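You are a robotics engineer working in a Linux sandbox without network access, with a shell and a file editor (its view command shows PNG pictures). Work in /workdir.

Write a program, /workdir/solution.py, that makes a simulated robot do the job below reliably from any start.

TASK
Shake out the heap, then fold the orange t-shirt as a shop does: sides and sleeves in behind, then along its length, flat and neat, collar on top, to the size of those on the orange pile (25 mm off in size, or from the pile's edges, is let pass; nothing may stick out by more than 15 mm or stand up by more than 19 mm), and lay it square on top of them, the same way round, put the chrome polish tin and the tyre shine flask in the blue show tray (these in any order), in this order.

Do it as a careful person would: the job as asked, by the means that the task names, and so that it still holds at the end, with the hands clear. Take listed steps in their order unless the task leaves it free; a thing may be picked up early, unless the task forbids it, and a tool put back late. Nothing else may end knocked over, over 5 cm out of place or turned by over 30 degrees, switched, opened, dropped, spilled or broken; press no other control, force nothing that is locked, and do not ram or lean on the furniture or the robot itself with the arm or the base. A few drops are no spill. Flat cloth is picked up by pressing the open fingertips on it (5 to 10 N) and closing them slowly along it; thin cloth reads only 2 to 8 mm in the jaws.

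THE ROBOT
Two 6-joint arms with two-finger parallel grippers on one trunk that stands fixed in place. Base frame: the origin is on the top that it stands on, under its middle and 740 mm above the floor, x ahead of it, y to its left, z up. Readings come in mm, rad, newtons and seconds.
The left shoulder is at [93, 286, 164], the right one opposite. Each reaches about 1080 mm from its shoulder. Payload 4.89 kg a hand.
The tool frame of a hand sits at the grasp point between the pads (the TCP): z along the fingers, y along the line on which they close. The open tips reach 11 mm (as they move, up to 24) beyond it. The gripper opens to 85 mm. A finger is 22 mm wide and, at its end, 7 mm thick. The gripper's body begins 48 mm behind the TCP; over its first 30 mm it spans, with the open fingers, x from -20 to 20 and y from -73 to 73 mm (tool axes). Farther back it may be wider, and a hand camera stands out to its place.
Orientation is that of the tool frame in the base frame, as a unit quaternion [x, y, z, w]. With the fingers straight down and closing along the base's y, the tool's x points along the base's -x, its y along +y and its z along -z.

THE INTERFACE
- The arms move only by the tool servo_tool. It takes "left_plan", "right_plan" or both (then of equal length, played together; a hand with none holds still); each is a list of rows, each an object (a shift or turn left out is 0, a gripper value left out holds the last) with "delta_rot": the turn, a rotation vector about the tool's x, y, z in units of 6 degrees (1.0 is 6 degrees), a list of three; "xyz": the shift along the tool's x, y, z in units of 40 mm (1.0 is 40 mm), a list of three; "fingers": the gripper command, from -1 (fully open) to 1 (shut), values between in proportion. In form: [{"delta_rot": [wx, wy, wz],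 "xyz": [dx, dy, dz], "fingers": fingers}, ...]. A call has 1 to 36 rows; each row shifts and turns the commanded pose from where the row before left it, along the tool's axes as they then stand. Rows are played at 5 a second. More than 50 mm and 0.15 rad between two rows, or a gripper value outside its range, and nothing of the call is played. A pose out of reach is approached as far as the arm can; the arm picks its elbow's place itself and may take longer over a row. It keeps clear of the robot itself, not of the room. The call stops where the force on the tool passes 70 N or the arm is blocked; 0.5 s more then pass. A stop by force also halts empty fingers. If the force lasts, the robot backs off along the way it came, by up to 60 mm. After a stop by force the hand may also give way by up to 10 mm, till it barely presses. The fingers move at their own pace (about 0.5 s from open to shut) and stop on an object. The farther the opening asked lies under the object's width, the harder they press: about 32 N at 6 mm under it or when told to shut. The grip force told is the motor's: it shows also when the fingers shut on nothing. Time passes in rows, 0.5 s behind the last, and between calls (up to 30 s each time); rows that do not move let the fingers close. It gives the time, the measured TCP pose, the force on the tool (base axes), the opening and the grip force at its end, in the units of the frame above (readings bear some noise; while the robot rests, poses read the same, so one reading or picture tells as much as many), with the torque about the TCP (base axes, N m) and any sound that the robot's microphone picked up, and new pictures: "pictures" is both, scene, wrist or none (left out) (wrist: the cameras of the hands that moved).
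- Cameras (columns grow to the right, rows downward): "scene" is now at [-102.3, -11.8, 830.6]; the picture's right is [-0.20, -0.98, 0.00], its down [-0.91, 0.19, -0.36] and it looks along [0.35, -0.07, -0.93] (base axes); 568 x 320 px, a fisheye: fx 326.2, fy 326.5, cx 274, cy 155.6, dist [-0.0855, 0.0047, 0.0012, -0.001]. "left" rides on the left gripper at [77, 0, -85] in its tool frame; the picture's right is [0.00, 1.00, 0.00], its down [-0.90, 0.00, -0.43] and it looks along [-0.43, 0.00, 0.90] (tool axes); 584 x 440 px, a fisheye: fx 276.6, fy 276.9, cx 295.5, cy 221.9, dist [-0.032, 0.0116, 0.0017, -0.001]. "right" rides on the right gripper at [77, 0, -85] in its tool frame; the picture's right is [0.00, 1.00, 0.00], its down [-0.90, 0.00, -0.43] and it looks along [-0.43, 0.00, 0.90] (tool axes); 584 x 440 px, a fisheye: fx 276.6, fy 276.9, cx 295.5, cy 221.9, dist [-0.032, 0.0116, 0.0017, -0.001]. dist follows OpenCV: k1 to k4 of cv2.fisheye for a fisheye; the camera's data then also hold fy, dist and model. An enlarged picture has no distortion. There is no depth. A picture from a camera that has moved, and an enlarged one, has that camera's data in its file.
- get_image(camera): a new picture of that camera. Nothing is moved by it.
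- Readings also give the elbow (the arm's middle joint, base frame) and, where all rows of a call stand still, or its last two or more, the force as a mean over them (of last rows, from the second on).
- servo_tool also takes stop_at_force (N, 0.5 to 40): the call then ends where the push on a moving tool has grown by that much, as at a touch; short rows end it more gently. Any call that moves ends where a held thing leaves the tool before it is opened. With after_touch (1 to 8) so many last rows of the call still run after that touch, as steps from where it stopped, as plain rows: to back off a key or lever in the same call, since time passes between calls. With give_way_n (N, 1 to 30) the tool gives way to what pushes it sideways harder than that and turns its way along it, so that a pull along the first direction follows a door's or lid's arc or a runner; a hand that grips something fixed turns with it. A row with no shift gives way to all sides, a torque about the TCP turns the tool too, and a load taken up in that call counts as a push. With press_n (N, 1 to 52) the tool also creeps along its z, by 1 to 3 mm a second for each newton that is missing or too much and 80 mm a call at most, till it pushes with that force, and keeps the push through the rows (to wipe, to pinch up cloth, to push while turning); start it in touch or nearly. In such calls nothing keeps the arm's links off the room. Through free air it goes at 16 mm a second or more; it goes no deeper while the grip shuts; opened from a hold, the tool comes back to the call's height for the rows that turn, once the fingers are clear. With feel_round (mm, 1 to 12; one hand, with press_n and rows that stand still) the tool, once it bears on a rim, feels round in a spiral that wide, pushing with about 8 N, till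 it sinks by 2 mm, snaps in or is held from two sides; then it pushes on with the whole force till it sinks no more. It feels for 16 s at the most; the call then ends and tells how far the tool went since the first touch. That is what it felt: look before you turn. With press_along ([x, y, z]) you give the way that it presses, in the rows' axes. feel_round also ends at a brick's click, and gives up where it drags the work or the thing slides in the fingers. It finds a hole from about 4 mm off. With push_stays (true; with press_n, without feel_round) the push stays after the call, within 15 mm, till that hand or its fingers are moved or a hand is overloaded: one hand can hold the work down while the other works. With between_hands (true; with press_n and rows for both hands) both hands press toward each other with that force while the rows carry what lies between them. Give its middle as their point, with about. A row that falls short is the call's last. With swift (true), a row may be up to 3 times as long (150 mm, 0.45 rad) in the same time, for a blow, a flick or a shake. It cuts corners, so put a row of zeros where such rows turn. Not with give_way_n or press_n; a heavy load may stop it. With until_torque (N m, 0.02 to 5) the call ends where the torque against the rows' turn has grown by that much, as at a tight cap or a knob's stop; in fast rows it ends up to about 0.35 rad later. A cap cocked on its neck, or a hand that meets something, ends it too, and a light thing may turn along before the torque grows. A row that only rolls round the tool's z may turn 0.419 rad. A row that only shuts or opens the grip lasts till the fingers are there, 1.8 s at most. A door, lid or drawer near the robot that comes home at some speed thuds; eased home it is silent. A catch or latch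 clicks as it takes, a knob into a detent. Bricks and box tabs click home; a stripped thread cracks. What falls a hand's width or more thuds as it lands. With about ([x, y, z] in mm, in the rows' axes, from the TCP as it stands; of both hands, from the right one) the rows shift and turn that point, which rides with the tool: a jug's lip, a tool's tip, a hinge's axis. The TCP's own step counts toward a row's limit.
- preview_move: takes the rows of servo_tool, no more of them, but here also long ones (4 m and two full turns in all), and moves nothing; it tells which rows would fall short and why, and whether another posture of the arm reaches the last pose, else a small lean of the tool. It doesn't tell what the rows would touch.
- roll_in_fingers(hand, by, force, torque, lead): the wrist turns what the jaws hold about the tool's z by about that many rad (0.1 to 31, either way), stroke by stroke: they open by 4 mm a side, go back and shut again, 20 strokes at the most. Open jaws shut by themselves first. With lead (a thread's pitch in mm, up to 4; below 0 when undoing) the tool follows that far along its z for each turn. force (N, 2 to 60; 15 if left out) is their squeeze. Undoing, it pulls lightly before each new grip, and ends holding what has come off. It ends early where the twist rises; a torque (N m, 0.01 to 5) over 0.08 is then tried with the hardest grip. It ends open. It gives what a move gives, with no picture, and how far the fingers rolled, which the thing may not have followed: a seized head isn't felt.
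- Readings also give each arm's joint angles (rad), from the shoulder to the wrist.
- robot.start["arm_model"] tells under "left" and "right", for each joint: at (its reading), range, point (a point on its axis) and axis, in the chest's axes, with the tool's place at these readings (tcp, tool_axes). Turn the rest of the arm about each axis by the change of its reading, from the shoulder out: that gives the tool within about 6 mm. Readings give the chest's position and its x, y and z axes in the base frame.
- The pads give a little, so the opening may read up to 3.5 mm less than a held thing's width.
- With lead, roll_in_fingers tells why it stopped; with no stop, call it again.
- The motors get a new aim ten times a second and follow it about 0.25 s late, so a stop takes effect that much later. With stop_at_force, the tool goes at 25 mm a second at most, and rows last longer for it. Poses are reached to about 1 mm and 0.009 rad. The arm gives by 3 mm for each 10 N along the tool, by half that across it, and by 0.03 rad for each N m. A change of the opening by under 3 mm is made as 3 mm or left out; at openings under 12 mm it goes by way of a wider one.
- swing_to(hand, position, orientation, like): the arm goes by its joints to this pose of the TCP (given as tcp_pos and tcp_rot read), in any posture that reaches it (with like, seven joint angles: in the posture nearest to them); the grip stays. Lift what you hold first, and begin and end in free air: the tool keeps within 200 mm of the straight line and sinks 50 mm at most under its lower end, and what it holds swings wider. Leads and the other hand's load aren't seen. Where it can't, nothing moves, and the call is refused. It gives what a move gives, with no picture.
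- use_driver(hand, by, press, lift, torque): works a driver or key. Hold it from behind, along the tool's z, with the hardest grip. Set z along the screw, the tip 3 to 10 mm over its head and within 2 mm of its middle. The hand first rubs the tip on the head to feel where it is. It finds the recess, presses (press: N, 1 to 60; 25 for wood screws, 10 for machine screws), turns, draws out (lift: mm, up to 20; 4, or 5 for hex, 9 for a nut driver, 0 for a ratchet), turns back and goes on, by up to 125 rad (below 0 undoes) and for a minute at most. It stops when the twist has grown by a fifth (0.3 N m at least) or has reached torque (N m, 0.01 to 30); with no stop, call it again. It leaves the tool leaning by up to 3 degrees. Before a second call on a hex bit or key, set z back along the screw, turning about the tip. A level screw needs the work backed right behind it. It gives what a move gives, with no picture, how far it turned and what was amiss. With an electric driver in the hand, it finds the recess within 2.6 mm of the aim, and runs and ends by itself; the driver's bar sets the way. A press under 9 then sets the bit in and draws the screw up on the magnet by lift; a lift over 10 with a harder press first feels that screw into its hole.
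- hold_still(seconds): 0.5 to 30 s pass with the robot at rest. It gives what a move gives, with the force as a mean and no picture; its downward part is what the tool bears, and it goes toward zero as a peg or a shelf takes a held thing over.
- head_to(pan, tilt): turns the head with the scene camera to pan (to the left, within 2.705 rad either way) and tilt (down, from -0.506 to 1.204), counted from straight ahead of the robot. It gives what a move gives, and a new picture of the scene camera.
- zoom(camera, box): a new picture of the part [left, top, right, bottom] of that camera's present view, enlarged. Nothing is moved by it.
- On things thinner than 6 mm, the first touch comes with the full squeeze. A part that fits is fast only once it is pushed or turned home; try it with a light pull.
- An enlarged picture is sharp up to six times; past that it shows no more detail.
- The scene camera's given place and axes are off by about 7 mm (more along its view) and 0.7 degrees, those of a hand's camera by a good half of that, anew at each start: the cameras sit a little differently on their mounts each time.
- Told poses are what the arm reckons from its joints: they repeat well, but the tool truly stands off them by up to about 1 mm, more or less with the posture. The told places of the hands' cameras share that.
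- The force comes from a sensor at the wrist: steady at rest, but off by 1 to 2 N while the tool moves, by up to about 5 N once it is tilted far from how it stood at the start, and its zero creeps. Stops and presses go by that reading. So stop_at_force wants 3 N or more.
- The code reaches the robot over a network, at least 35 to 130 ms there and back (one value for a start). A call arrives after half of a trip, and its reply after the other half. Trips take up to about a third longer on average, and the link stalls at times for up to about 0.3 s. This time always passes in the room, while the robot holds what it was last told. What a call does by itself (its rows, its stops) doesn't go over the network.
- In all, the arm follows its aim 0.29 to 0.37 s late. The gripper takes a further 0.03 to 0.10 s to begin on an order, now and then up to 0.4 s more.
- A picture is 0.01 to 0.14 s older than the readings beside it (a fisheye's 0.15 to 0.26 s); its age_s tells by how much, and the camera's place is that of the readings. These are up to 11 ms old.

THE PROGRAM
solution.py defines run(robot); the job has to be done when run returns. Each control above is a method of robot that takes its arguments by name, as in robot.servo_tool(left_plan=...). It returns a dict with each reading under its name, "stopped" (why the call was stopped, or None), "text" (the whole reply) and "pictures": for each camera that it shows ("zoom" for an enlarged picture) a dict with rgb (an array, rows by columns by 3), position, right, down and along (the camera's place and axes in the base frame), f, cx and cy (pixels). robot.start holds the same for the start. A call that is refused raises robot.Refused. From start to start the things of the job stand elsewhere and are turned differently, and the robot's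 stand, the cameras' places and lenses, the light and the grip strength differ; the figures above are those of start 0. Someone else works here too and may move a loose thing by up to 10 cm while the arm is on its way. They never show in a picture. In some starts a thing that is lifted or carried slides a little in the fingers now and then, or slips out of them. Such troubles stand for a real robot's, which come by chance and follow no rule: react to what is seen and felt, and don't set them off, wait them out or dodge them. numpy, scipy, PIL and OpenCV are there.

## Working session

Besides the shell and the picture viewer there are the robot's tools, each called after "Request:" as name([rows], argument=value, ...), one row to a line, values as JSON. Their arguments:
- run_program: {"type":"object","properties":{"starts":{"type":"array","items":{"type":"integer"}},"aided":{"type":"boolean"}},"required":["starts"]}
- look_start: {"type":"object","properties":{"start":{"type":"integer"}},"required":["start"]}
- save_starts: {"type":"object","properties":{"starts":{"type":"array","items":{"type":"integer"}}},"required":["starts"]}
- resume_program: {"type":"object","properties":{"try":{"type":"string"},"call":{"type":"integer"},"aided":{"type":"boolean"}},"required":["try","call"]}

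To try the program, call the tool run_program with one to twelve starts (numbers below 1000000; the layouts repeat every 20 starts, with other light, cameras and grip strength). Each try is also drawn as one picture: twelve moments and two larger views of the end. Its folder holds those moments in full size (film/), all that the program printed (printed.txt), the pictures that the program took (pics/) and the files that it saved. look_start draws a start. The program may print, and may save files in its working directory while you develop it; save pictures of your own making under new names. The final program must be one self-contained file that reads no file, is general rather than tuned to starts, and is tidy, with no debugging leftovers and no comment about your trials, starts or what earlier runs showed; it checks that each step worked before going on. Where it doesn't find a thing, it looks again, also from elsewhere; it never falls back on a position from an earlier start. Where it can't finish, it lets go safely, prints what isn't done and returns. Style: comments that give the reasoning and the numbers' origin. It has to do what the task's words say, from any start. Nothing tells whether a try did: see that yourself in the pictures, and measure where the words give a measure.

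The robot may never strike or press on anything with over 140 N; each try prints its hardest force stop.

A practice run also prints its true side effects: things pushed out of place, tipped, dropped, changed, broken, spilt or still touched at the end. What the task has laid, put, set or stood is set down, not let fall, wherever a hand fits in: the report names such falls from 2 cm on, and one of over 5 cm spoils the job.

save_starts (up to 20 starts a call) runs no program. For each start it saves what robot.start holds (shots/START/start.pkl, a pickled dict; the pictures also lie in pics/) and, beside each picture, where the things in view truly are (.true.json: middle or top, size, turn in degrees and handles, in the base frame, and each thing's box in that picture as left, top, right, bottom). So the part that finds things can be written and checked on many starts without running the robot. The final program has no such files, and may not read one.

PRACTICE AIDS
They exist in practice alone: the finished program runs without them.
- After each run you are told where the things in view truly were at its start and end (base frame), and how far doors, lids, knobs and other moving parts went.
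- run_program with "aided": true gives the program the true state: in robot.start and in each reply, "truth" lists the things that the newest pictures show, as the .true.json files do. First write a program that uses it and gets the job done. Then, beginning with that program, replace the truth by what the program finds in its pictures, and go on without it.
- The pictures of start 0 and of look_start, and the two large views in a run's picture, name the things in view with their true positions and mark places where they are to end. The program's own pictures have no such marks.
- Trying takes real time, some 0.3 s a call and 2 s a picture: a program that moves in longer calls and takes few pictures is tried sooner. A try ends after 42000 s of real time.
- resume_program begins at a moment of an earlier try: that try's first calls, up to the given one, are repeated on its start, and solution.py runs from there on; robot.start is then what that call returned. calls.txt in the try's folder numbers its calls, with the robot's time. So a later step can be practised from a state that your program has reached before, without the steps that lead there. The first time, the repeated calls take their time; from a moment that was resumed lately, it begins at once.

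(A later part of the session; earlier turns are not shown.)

View /workdir/w/t.png

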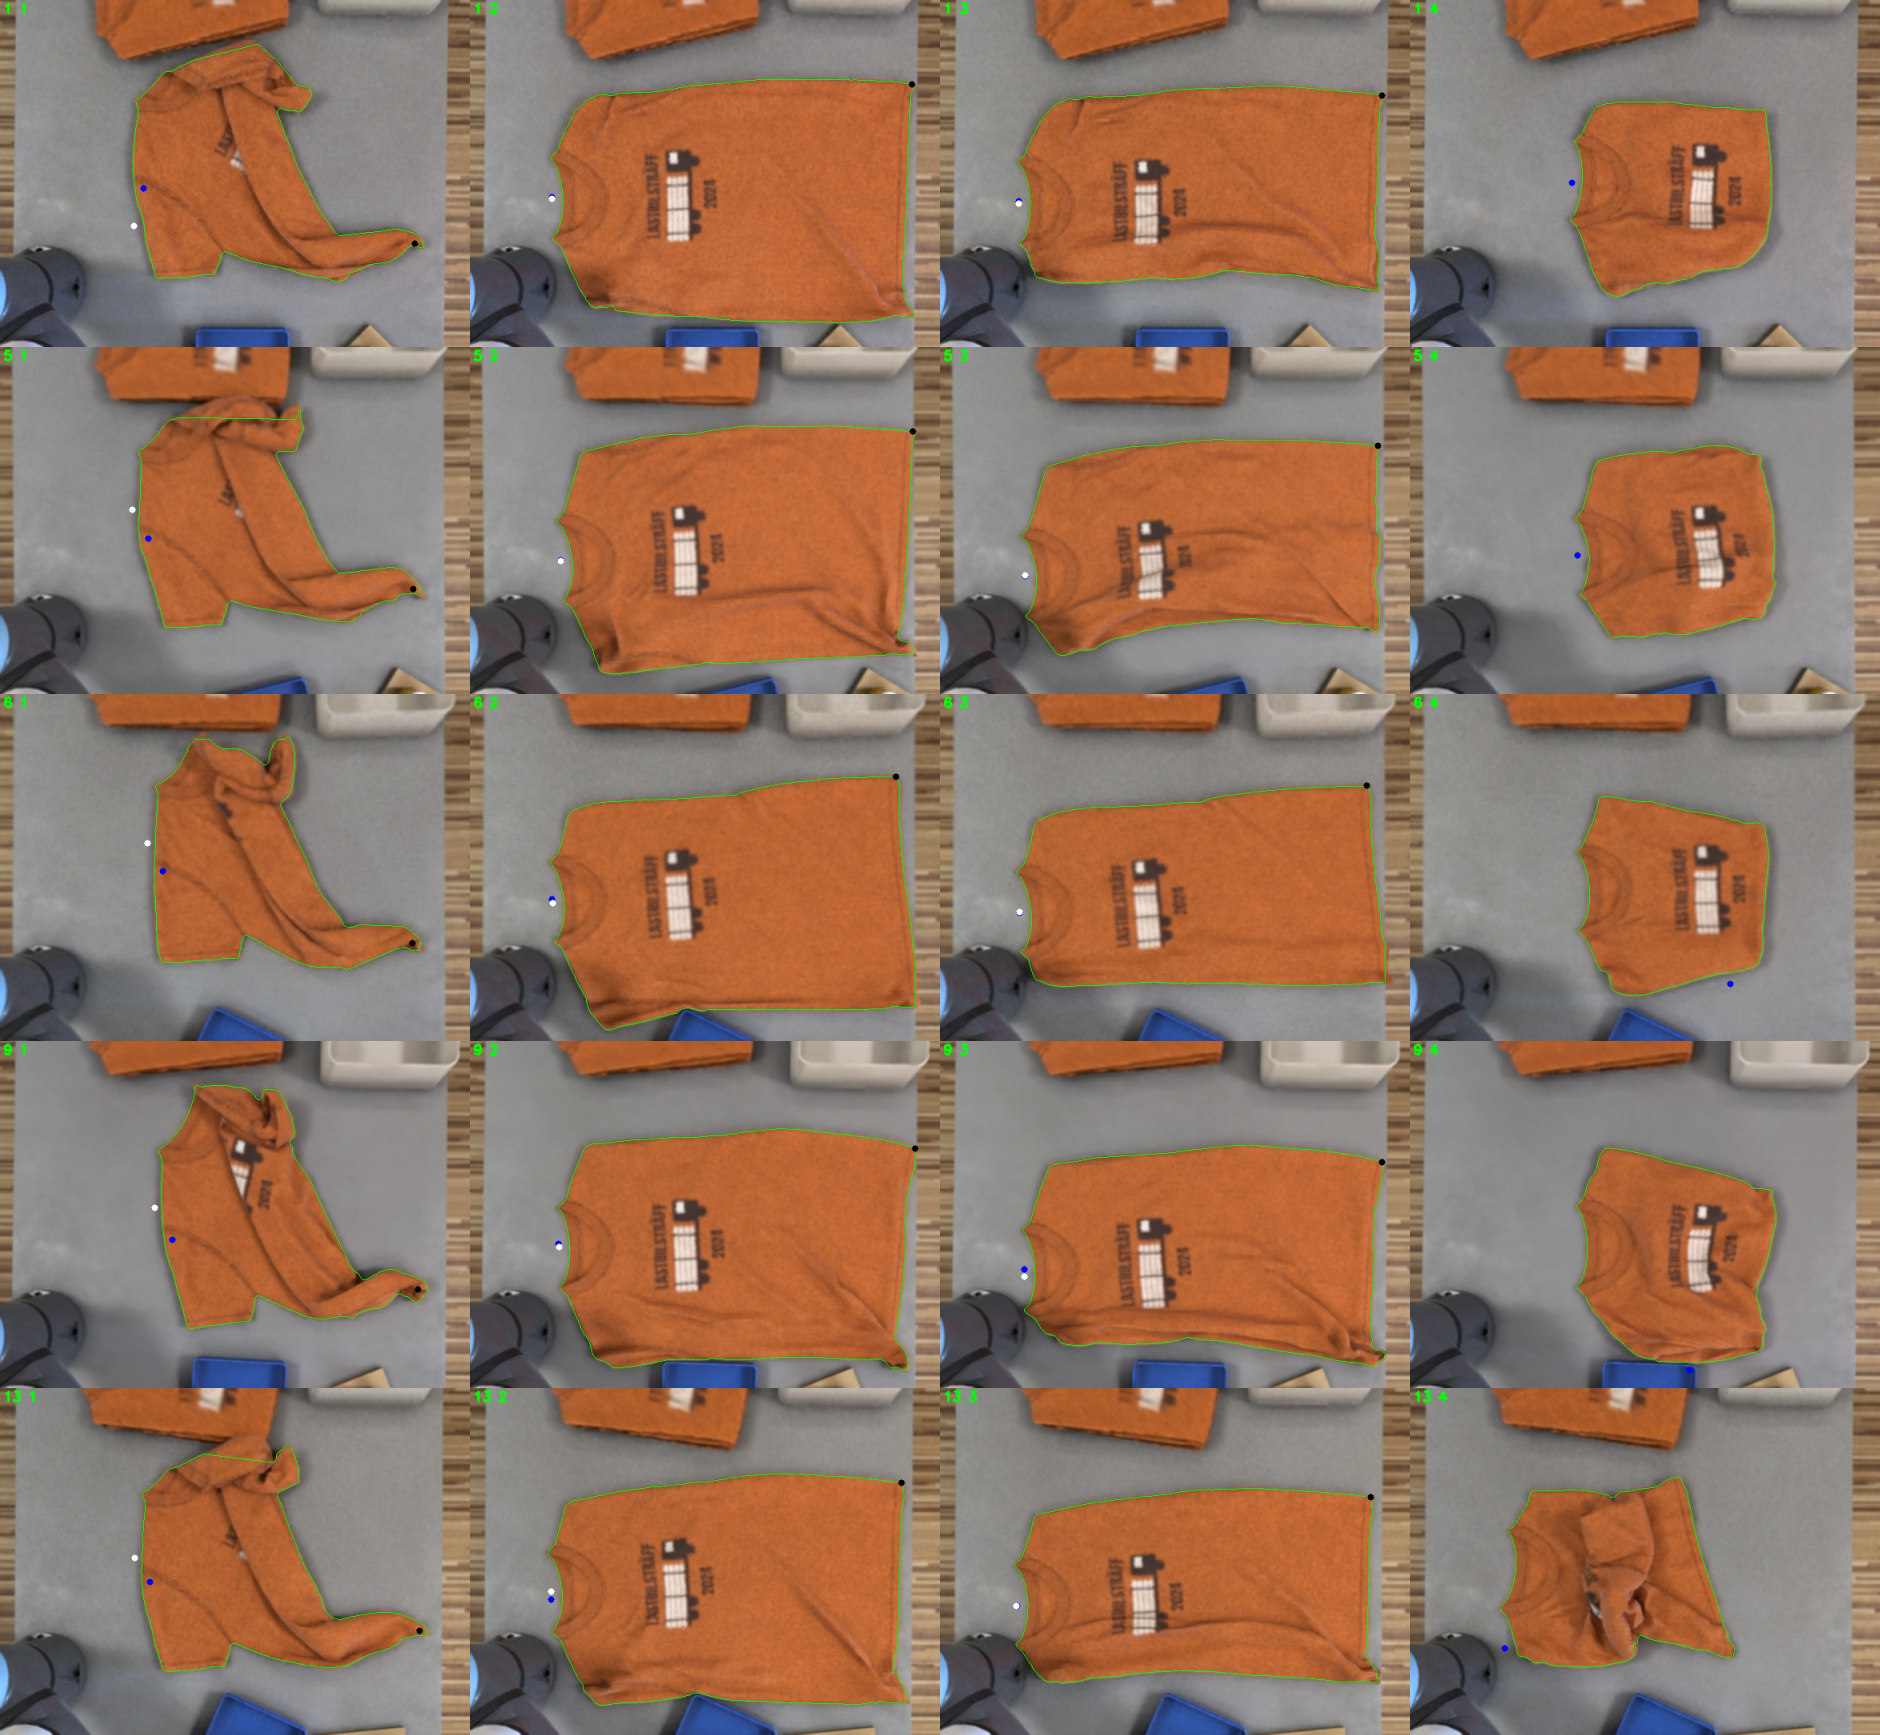

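```bash
cd /workdir; ls; ls w; cat w/p1.py
```

```text
pics
runs
shots
sim
solution.py
start0
w
dry.py
e1.py
e2.py
e3.py
e4.py
geo.py
lib0.py
lib1.py
m0.png
m1.png
p1.py
p2.py
show.py
t.png
t1.png
tv.py
"""Folds a heaped t-shirt onto the pile of folded ones, then puts the tin and the flask in the tray.

Lengths are in mm and angles in rad. All places are in the bench's axes: u runs along the bench,
away from the robot, v across it to the left, z up from its top.

The shirt is handled in short actions. Each ends with the shirt lying free, and a picture from
above then decides on the next one, so a slip or a poor fold is simply met by an earlier action:

  heap -> held by two opposite corners -> flat, face up -> strip -> packet -> on the pile
"""
import cv2
import numpy as np
from scipy.spatial.transform import Rotation

L, R = "left", "right"
DEG = np.pi / 180
UP = np.array([0.0, 0.0, 1.0])
TO_BENCH = Rotation.from_rotvec(-45 * DEG * UP)  # the robot is mounted at 45 degrees to its bench
FINGERS_DOWN = Rotation.from_quat([0, 1, 0, 0])

# The arms, from robot.start["arm_model"]: where their feet stand, the shoulder's height, the length
# of upper arm plus forearm, and the wrist's offsets (behind the TCP, sideways, along the last link).
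FOOT = {L: np.array([339.0, 255.0]), R: np.array([-255.0, -339.0])}
SHOULDER_Z, ARM_LENGTH, WRIST_BACK, WRIST_SIDE, WRIST_LINK = 164, 817, 242, 134, 100
MAX_STRETCH = 0.985  # of ARM_LENGTH; the elbow's stop is just beyond
FOOT_CLEARANCE = 150  # the hand's own foot and shoulder keep the fingertips this far from their axis
OPEN = 85


class Trouble(Exception):
    """An action did not work out. The hands let go and the scene is looked at again."""


def vec(*values):
    return np.array(values, float)


def norm(a):
    return np.linalg.norm(a, axis=-1)


def unit(a):
    return a / norm(a)


def heading(angle):
    return vec(np.cos(angle), np.sin(angle))


def angle_of(d):
    return np.arctan2(d[1], d[0])


def left_of(d):
    return vec(-d[1], d[0])


def right_of(d):
    return vec(d[1], -d[0])


def wrap(angle, period=2 * np.pi):
    return (angle + period / 2) % period - period / 2


# ------------------------------------------------------------------------------------------ arms

def tip_reach(gap):
    """How far the fingertips stand beyond the TCP: they swing on 57 mm links, from 11 to 24 mm."""
    return np.sqrt(57 ** 2 - (gap / 2 - 5.5) ** 2) - 32.7


def tilt(lean):
    """The turn that makes downward fingers point towards `lean`, by as many rad as it is long."""
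    return Rotation.from_rotvec([lean[1], -lean[0], 0])


class Pose:
    """A hand, told by the point between its fingertips, since that is what holds the cloth.

    yaw is the way the hand's camera faces; the jaws close across it. gap None keeps the opening.
    """

    def __init__(self, at, z, yaw, lean=(0, 0), gap=None):
        self.at, self.z, self.yaw, self.lean, self.gap = vec(*at), z, yaw, vec(*lean), gap

    @classmethod
    def of(cls, tips, rotation):
        along = rotation.apply(UP)
        lean = along[:2] / max(norm(along[:2]), 1e-9) * np.arccos(np.clip(-along[2], -1, 1))
        facing = (tilt(lean).inv() * rotation).apply([-1, 0, 0])
        # The last joint's travel is centred on a hand that faces about 60 degrees to the right.
        return cls(tips[:2], tips[2], wrap(angle_of(facing) + 60 * DEG) - 60 * DEG, lean)

    @property
    def tips(self):
        return vec(*self.at, self.z)

    @property
    def rotation(self):
        return tilt(self.lean) * Rotation.from_rotvec(self.yaw * UP) * FINGERS_DOWN

    def but(self, **changes):
        return Pose(**{**vars(self), **changes})

    def towards(self, other, share):
        return Pose(*(getattr(self, k) + share * (getattr(other, k) - getattr(self, k))
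                      for k in ("at", "z", "yaw", "lean")))


def arm_stretch(hand, tcp, along):
    """How far the arm is stretched (1 is straight), and its wrist's distance from its foot's axis."""
    wrist = tcp - WRIST_BACK * along - vec(*FOOT[hand], SHOULDER_Z)
    radius = norm(wrist[..., :2])
    offset = np.arcsin(WRIST_SIDE / np.maximum(radius, WRIST_SIDE))
    swing = np.arctan2(wrist[..., 1], wrist[..., 0]) + (offset if hand == L else -offset)
    side = np.stack([-np.sin(swing), np.cos(swing), 0 * swing], -1)
    link = np.cross(along, side)
    forearm_end = wrist - WRIST_LINK * link / norm(link)[..., None]
    return np.sqrt(np.maximum(norm(forearm_end) ** 2 - WRIST_SIDE ** 2, 0)) / ARM_LENGTH, radius


def within_reach(hand, pose, gap):
    """The TCP and rotation for a pose, leaned about the fingertips as little as the arm needs."""
    outward = unit(pose.at - FOOT[hand])
    angles = np.arange(-100, 101) * DEG
    turns = Rotation.from_rotvec(np.outer(angles, [outward[1], -outward[0], 0]))
    along = turns.apply(pose.rotation.apply(UP))
    tcp = pose.tips - tip_reach(gap) * along
    stretch, radius = arm_stretch(hand, tcp, along)
    # Near the bench the wrist must stay 268 mm from the foot's axis to clear the shoulder, above it 240.
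    least_radius = np.interp(pose.z, [80, 180], [268, 240])
    excess = np.maximum(stretch - MAX_STRETCH, 0) * ARM_LENGTH + np.maximum(least_radius - radius, 0)
    best = int(np.argmin(excess + np.abs(angles) + 1e3 * (along[:, 2] > 0.05)))
    return tcp[best], turns[best] * pose.rotation


class Arms:
    """Turns waypoints into rows of servo_tool, and keeps the newest readings."""

    def __init__(self, robot):
        self.robot, self.state = robot, robot.start
        self.asked = {hand: self.gap(hand) for hand in (L, R)}

    def gap(self, hand):
        return min(self.state[hand + "_grip_width"], OPEN)

    def push(self, hand):
        """The upward force on the hand. Its zero creeps, so only differences count."""
        return self.state[hand + "_contact_force"][2]

    def tool(self, hand):
        return (TO_BENCH.apply(self.state[hand + "_tcp_pos"]),
                TO_BENCH * Rotation.from_quat(self.state[hand + "_tcp_rot"]))

    def pose(self, hand):
        tcp, rotation = self.tool(hand)
        return Pose.of(tcp + tip_reach(self.asked[hand]) * rotation.apply(UP), rotation)

    def rows(self, ways, steps):
        """The rows for each hand, evenly paced within each leg, and the leg that each row belongs to."""
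        last = {hand: self.tool(hand) for hand in ways}
        start = {hand: self.pose(hand) for hand in ways}
        gaps = dict(self.asked)
        plans, legs = {hand: [] for hand in ways}, []
        for leg, step in enumerate(steps):
            goal = {hand: way[min(leg, len(way) - 1)] for hand, way in ways.items()}
            before = dict(gaps)
            gaps.update({hand: g.gap for hand, g in goal.items() if g.gap is not None})

            def tool_at(hand, share):
                gap = before[hand] + share * (gaps[hand] - before[hand])
                return within_reach(hand, start[hand].towards(goal[hand], share), gap)

            turn = 0.42 if step > 50 else 0.14  # just under the limits of swift and plain rows
            shares, effort = np.linspace(0, 1, 13), np.zeros(13)
            for hand in ways:
                tools = [last[hand]] + [tool_at(hand, s) for s in shares[1:]]
                for i, (a, b) in enumerate(zip(tools, tools[1:]), 1):
                    effort[i] = max(effort[i], norm(b[0] - a[0]) / step, (a[1].inv() * b[1]).magnitude() / turn, 1e-6)
            count = int(np.ceil(effort.sum()))
            for share in np.interp(np.arange(1, count + 1) / count, np.cumsum(effort) / effort.sum(), shares):
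                moves = {}
                for hand in ways:
                    (p0, r0), (p1, r1) = last[hand], tool_at(hand, share)
                    moves[hand] = (p1 - p0, (r0.inv() * r1).as_rotvec(), r0)
                    last[hand] = p1, r1
                # The lean for reach can set in abruptly; such a row is cut up to stay within the limits.
                limit = 3 if step > 50 else 1
                parts = int(max(max(norm(d) / 49.5, norm(w) / 0.149) for d, w, _ in moves.values()) / limit) + 1
                for part in range(parts):
                    legs.append(leg)
                    for hand, (shift, spin, r0) in moves.items():
                        axes = r0 * Rotation.from_rotvec(spin * part / parts)
                        row = {"xyz": (axes.inv().apply(shift) / parts / 40).tolist(),
                               "delta_rot": (spin / parts / (6 * DEG)).tolist()}
                        if goal[hand].gap is not None:
                            row["fingers"] = float(1 - 2 * goal[hand].gap / OPEN)
                        plans[hand].append(row)
            start = goal
        return plans, legs

    def move(self, ways, step=48, **options):
        """Plays the hands' lists of poses together. step is the mm per row, one for all legs or one each."""
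        count = max(map(len, ways.values()))
        steps = list(np.broadcast_to(step, count))
        plans, legs = self.rows(ways, steps)
        if max(steps) > 50:
            options["swift"] = True
        for first in range(0, len(legs), 36):
            part = {hand: plan[first:first + 36] for hand, plan in plans.items()}
            self.state = self.robot.servo_tool(**{hand + "_plan": rows for hand, rows in part.items()}, **options)
            short = [int(text.split()[1].strip(",")) for key, text in self.state.items() if "out of reach" in key]
            for hand, rows in part.items():
                for row in rows[:min(short, default=36)]:
                    self.asked[hand] = (1 - row["fingers"]) * OPEN / 2 if "fingers" in row else self.asked[hand]
            if self.state["stopped"]:
                self.asked.update({hand: self.gap(hand) for hand in ways})
                if "stop_at_force" in options:
                    return
                raise Trouble("a move was stopped: " + self.state["stopped"])
            if short:
                # A row that falls short ends the call. A waypoint may be skipped, the goal may not.
                leg = legs[first + min(short) - 1] + 1
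                if leg < count:
                    rest = {hand: way[min(leg, len(way) - 1):] for hand, way in ways.items()}
                    return self.move(rest, steps[leg:], **{k: v for k, v in options.items() if k != "swift"})
                if any(norm(self.pose(hand).tips - way[-1].tips) > 15 for hand, way in ways.items()):
                    raise Trouble("a hand can't get to its goal")
```

```bash
cd /workdir; cat w/p2.py; cat w/tv.py
```

```text
# -------------------------------------------------------------------------------------- pictures

# The shirt lying flat, measured from above: x across from its middle, y from the hem.
HALF_WIDTH, LENGTH = 229, 667
COLLAR_X = (0, 40, 75, 90, 352)  # its top edge: the neck's middle, the collar's point, the shoulder's slope
COLLAR_Y = (-20, -17, 0, -14, -152)
PILE_WIDTH, PILE_LENGTH, PILE_TOP = 286, 372, 39
TRAY_TOP, TRAY_FLOOR, BOARD_TOP = 30, 4, 10
TIN_WIDTH, TIN_HEIGHT = 52, 36
FLASK_WIDTH, FLASK_DEPTH, FLASK_SHOULDER, FLASK_HEIGHT = 44, 30, 85, 103


class Box:
    """A rectangle on the bench. `axis` runs along its length."""

    def __init__(self, middle, axis, width, length):
        self.middle, self.axis, self.width, self.length = middle, axis, width, length
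        self.across = right_of(axis)

    @classmethod
    def around(cls, points):
        middle, (a, b), degrees = cv2.minAreaRect(points.astype(np.float32))
        axis = heading(degrees * DEG) if a > b else left_of(heading(degrees * DEG))
        return cls(vec(*middle), axis if axis[1] > 0 else -axis, min(a, b), max(a, b))

    def point(self, x, y):
        return self.middle + x * self.across + y * self.axis

    def corners(self, margin=0):
        x, y = self.width / 2 + margin, self.length / 2 + margin
        return np.array([self.point(x, y), self.point(-x, y), self.point(-x, -y), self.point(x, -y)])

    def outside(self, points):
        """How far points lie outside; negative within."""
        d = points - self.middle
        return np.maximum(np.abs(d @ self.across) - self.width / 2, np.abs(d @ self.axis) - self.length / 2)


class Picture:
    """An enlarged picture of a hand's camera; those have no distortion."""

    def __init__(self, picture, shift):
        self.rgb, self.f, self.centre = picture["rgb"], picture["f"], vec(picture["cx"], picture["cy"])
        self.position = TO_BENCH.apply(picture["position"]) + shift
        self.axes = TO_BENCH.apply([picture[k] for k in ("right", "down", "along")])

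    def pixels(self, points):
        d = (points - self.position) @ self.axes.T
        return self.centre + self.f * d[..., :2] / np.maximum(d[..., 2:], 1)

    def seen_on(self, points, z, plane):
        """Where points at height z appear on a map of another plane."""
        eye = self.position
        return eye[:2] + (points - eye[:2]) * (eye[2] - plane) / (eye[2] - z)


class Map:
    """A picture redrawn to scale on the level plane at height z, its colours relative to the grey bench."""

    def __init__(self, picture, z, low, high, cell=1.5):
        self.picture, self.z, self.low, self.cell = picture, z, vec(*low), cell
        self.places = np.stack(np.meshgrid(*(np.arange(a, b, cell) for a, b in zip(low, high))), -1)
        pixels = picture.pixels(np.dstack([self.places, np.full(self.places.shape[:2], z)])).astype(np.float32)
        rgb = cv2.GaussianBlur(cv2.remap(picture.rgb, pixels, None, cv2.INTER_LINEAR), (3, 3), 0) + 1.0
        whole = picture.rgb[::4, ::4].reshape(-1, 3) + 1.0
        green, blue = whole[:, 1] / whole[:, 0], whole[:, 2] / whole[:, 0]
        grey = whole[(green > 0.84) & (blue > 0.68) & (blue < 1.3) & (whole[:, 0] > 70)]
        self.rgb = rgb / (np.median(grey, 0) if len(grey) else 128)
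        self.seen = rgb.sum(-1) > 4
        self.green, self.blue = self.rgb[..., 1] / self.rgb[..., 0], self.rgb[..., 2] / self.rgb[..., 0]

    def cells(self, points):
        return np.round((points - self.low) / self.cell).astype(np.int32)

    def disc(self, diameter):
        return cv2.getStructuringElement(cv2.MORPH_ELLIPSE, (int(diameter / self.cell) | 1,) * 2)

    def is_plain(self):
        return (np.abs(self.green - 1) < 0.08) & (np.abs(self.blue - 1) < 0.17) & self.seen

    def is_blue(self):
        return (self.blue > 1.8) & (self.blue > 1.25 * self.green)

    def is_green(self):
        return (self.green > 1.3) & (self.green > 1.3 * self.blue)

    def is_wood(self):
        return (self.green > 0.7) & (self.green < 0.92) & (self.blue > 0.35) & (self.blue < 0.75)

    def is_orange(self):
        # The cloth has green/red 0.48, and 0.69 where it blurs half into the bench. Parts of the
        # wooden floor reach that too, so the looser test only counts right beside plain cloth.
        sure = cv2.morphologyEx(np.uint8((self.green < 0.6) & (self.blue < 0.42)), cv2.MORPH_OPEN, self.disc(7))
        return (self.green < 0.69) & (self.blue < 0.55) & (cv2.dilate(sure, self.disc(13)) > 0)

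    def blobs(self, mask, least_area, bridge=3):
        """The patches of a mask, largest first, with holes filled and gaps up to `bridge` closed."""
        mask = cv2.morphologyEx(np.uint8(mask), cv2.MORPH_CLOSE, self.disc(bridge))
        mask = cv2.morphologyEx(mask, cv2.MORPH_OPEN, self.disc(5))
        contours, _ = cv2.findContours(mask, cv2.RETR_EXTERNAL, cv2.CHAIN_APPROX_NONE)
        contours = [c for c in contours if cv2.contourArea(c) * self.cell ** 2 > least_area]
        return [Blob(self, c) for c in sorted(contours, key=cv2.contourArea, reverse=True)]

    def hidden_by(self, box, height):
        """The cells that a thing of that height covers in this picture."""
        corners = box.corners(8)
        seen = np.vstack([self.picture.seen_on(corners, z, self.z) for z in (0, height)])
        mask = np.zeros(self.seen.shape, np.uint8)
        return cv2.fillConvexPoly(mask, cv2.convexHull(self.cells(seen)), 1) > 0


class Blob:
    """A patch on a map."""

    def __init__(self, chart, contour):
        self.map = chart
        self.mask = cv2.drawContours(np.zeros(chart.seen.shape, np.uint8), [contour], -1, 1, -1) > 0
        self.outline = chart.low + contour[:, 0] * chart.cell
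        self.points = chart.places[self.mask]
        self.middle, self.area = self.points.mean(0), len(self.points) * chart.cell ** 2
        self.box = Box.around(self.outline)
        self.fill = self.area / (self.box.width * self.box.length)

    def extreme(self, direction):
        return self.outline[np.argmax(self.outline @ direction)]

    def edge(self, start, direction):
        """Where the patch ends on the line through `start`, going along `direction`."""
        d = self.outline - start
        along = (d @ direction)[np.abs(d @ left_of(direction)) < 3]
        if not len(along):
            raise Trouble("the shirt's outline is not where it should be")
        return start + along.max() * direction

    def inward(self, point):
        """The direction from a point of the outline into the patch."""
        return unit(self.points[norm(self.points - point) < 45].mean(0) - point)

    def print_middle(self):
        """The middle of the white print, which is on the shirt's front; None if it doesn't show."""
        white = self.mask & (self.map.green > 0.8) & (self.map.rgb[..., 1] > 0.95)
        white &= cv2.erode(np.uint8(self.mask), self.map.disc(25)) > 0
        # Its white parts cover about 5000 mm^2.
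        return self.map.places[white].mean(0) if white.sum() * self.map.cell ** 2 > 2500 else None

    def collar(self, axis, left=100, right=130):
        """The point midway between the collar's points, and how badly the outline there fits (mm)."""
        x, y = self.outline @ right_of(axis), self.outline @ axis
        bins = np.round((x - x.min()) / 3).astype(int)
        top = np.full(bins.max() + 1, -1e3)
        np.maximum.at(top, bins, y)
        offsets = np.arange(-left // 3, right // 3)
        shape = np.interp(np.abs(offsets) * 3, COLLAR_X, COLLAR_Y)
        heights = top[np.clip(np.arange(len(top))[:, None] + offsets, 0, len(top) - 1)] - shape
        level = np.median(heights, 1)
        misfit = np.minimum(np.abs(heights - level[:, None]), 15).mean(1) + 1e3 * (level < y.max() - 35)
        best = int(np.argmin(misfit))
        return (x.min() + 3 * best) * right_of(axis) + level[best] * axis, misfit[best]


def bench_edges(chart):
    """v of the bench's right and left edge: the widest band in which its grey shows."""
    share = chart.is_plain()[:, np.abs(chart.places[0, :, 0] - 560) < 220].mean(1)
    ends = np.flatnonzero(np.diff(np.r_[0, share > 0.12, 0])).reshape(-1, 2)
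    if not len(ends):
        raise Trouble("the bench is not in view")
    return chart.low[1] + ends[np.argmax(np.diff(ends)), :] * chart.cell


def as_diagonal(shirt):
    """Grips for the shoulder and the hem corner of one side, if the shirt lies as lay_diagonal leaves it.

    The sleeve that hung free then lies flat at the near left, its top edge running away from the robot.
    """
    corner, cuff = shirt.extreme(vec(0, -1)), shirt.extreme(vec(-1, 1))
    ring = shirt.outline[np.abs(norm(shirt.outline - cuff) - 168) < 3]  # 168: from the cuff to the shoulder
    if not len(ring):
        return None
    shoulder = ring[np.argmax(ring @ vec(1, 1))]
    top_edge = unit(shoulder - cuff)
    bulge = (shirt.edge((cuff + shoulder) / 2, left_of(top_edge)) - cuff) @ left_of(top_edge)
    square = norm(shirt.edge(cuff + 25 * top_edge, right_of(top_edge)) - cuff)
    # The cuff is 135 wide with the armpit's notch behind it, and the side is 580 long when taut.
    if abs(angle_of(top_edge)) < 40 * DEG and abs(bulge) < 15 and square > 90 and 380 < norm(shoulder - corner) < 600:
        return shoulder + 15 * shirt.inward(shoulder), corner + 18 * shirt.inward(corner)
    return None


def as_flat(shirt):
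    """The collar's middle, the far hem corner and the shirt's axis, if its far half lies flat."""
    corner, axis = shirt.extreme(vec(1, -1)), vec(0, 1)
    for _ in range(2):
        collar, misfit = shirt.collar(axis)
        diagonal = norm(collar - corner)
        if not 640 < diagonal < 735:  # 705 when all of it is on the bench
            return None
        axis = heading(angle_of(collar - corner) - np.arcsin(HALF_WIDTH / diagonal))
    across = right_of(axis)
    hem = (shirt.edge(corner - 200 * across, -axis) - corner) @ axis
    side = (shirt.edge(corner + 200 * axis, across) - corner) @ across
    if misfit < 6 and abs(hem) < 35 and abs(side) < 30 and shirt.area > 330 * 600:
        return collar, corner, axis
    return None
import sys,glob,cv2,numpy as np,pickle,json
sys.path.insert(0,'/workdir/w')
from geo import loadpic,tile
exec(open('/workdir/w/p1.py').read()+open('/workdir/w/p2.py').read())
def B(p): return TO_BENCH.apply(np.r_[p[:2],0])[:2]
def tbox(t): return Box(B(t['centre']),left_of(heading(np.radians(t['yaw']-45))),t['size'][0],t['size'][1])
def draw(m,blob=None,pts=(),text='',boxes=()):
    im=np.ascontiguousarray(np.clip(m.rgb*140,0,255).astype(np.uint8)[:,:,::-1])
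    if blob is not None: cv2.polylines(im,[m.cells(blob.outline)],True,(0,255,0),1)
    for b in boxes: cv2.polylines(im,[m.cells(b.corners())],True,(255,255,0),1)
    for i,p in enumerate(pts): cv2.circle(im,tuple(int(x) for x in m.cells(p)),4,((255,0,0),(0,0,0),(255,255,255),(0,255,255))[i%4],-1)
    im=np.ascontiguousarray(im.transpose(1,0,2)[::-1,::-1]); cv2.putText(im,text,(4,16),0,0.55,(0,255,0),2); return im
if __name__=='__main__':
  a=[]
  for s in (1,5,6,9,13):
    z=sorted(glob.glob(f'runs/007_start{s}/pics/*_zoom.png')); z=[z[i] for i in (0,2,4,5,7)]
    Lg=pickle.load(open(f'runs/007_start{s}/log.pkl','rb')); T={}
    tr=[]
    for n,name,note,o in Lg:
        for t in reversed(o.get('truth') or []): T[t['name']]=t
        if name=='zoom': tr.append(dict(T))
    tr=[tr[i] for i in (0,2,4,5,7)]
    for k,(f,T) in enumerate(zip(z,tr)):
        pic=Picture(loadpic(f),0)
        if k==0:
            edges=bench_edges(Map(pic,0,(200,-600),(900,450))); print(s,'edges',edges); continue
        m=Map(pic,6,(230,-540),(880,340)); v=m.places[...,1]
        sh=m.blobs(m.is_orange()&(v>edges[0]+2)&(v<edges[1]-2)&~m.hidden_by(tbox(T['folded orange t-shirt']),39),2e4,9)[0]
        t=T['orange t-shirt']; d=as_diagonal(sh); fl=as_flat(sh); pts=list(d or [])+list((fl or [])[:2])
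        c,mis=sh.collar(sh.box.axis)
        print(s,k,'area %d fill %.2f %dx%d'%(sh.area,sh.fill,sh.box.width,sh.box.length),'diag',d is not None,'flat',fl and (np.round(fl[1]-B(t['own_corners'][1])),np.round(fl[0]-B(t['neck'])),np.degrees(angle_of(fl[2])).round(1),norm(fl[0]-fl[1]).round()),'collar',np.round(c-B(t['neck'])),round(mis,1),'print',sh.print_middle() is not None and np.round(sh.print_middle()-c))
        a.append(cv2.resize(draw(m,sh,pts+[c],f'{s} {k}'),None,fx=.8,fy=.8,interpolation=cv2.INTER_AREA))
  cv2.imwrite('w/t.png',tile(a,4))
```

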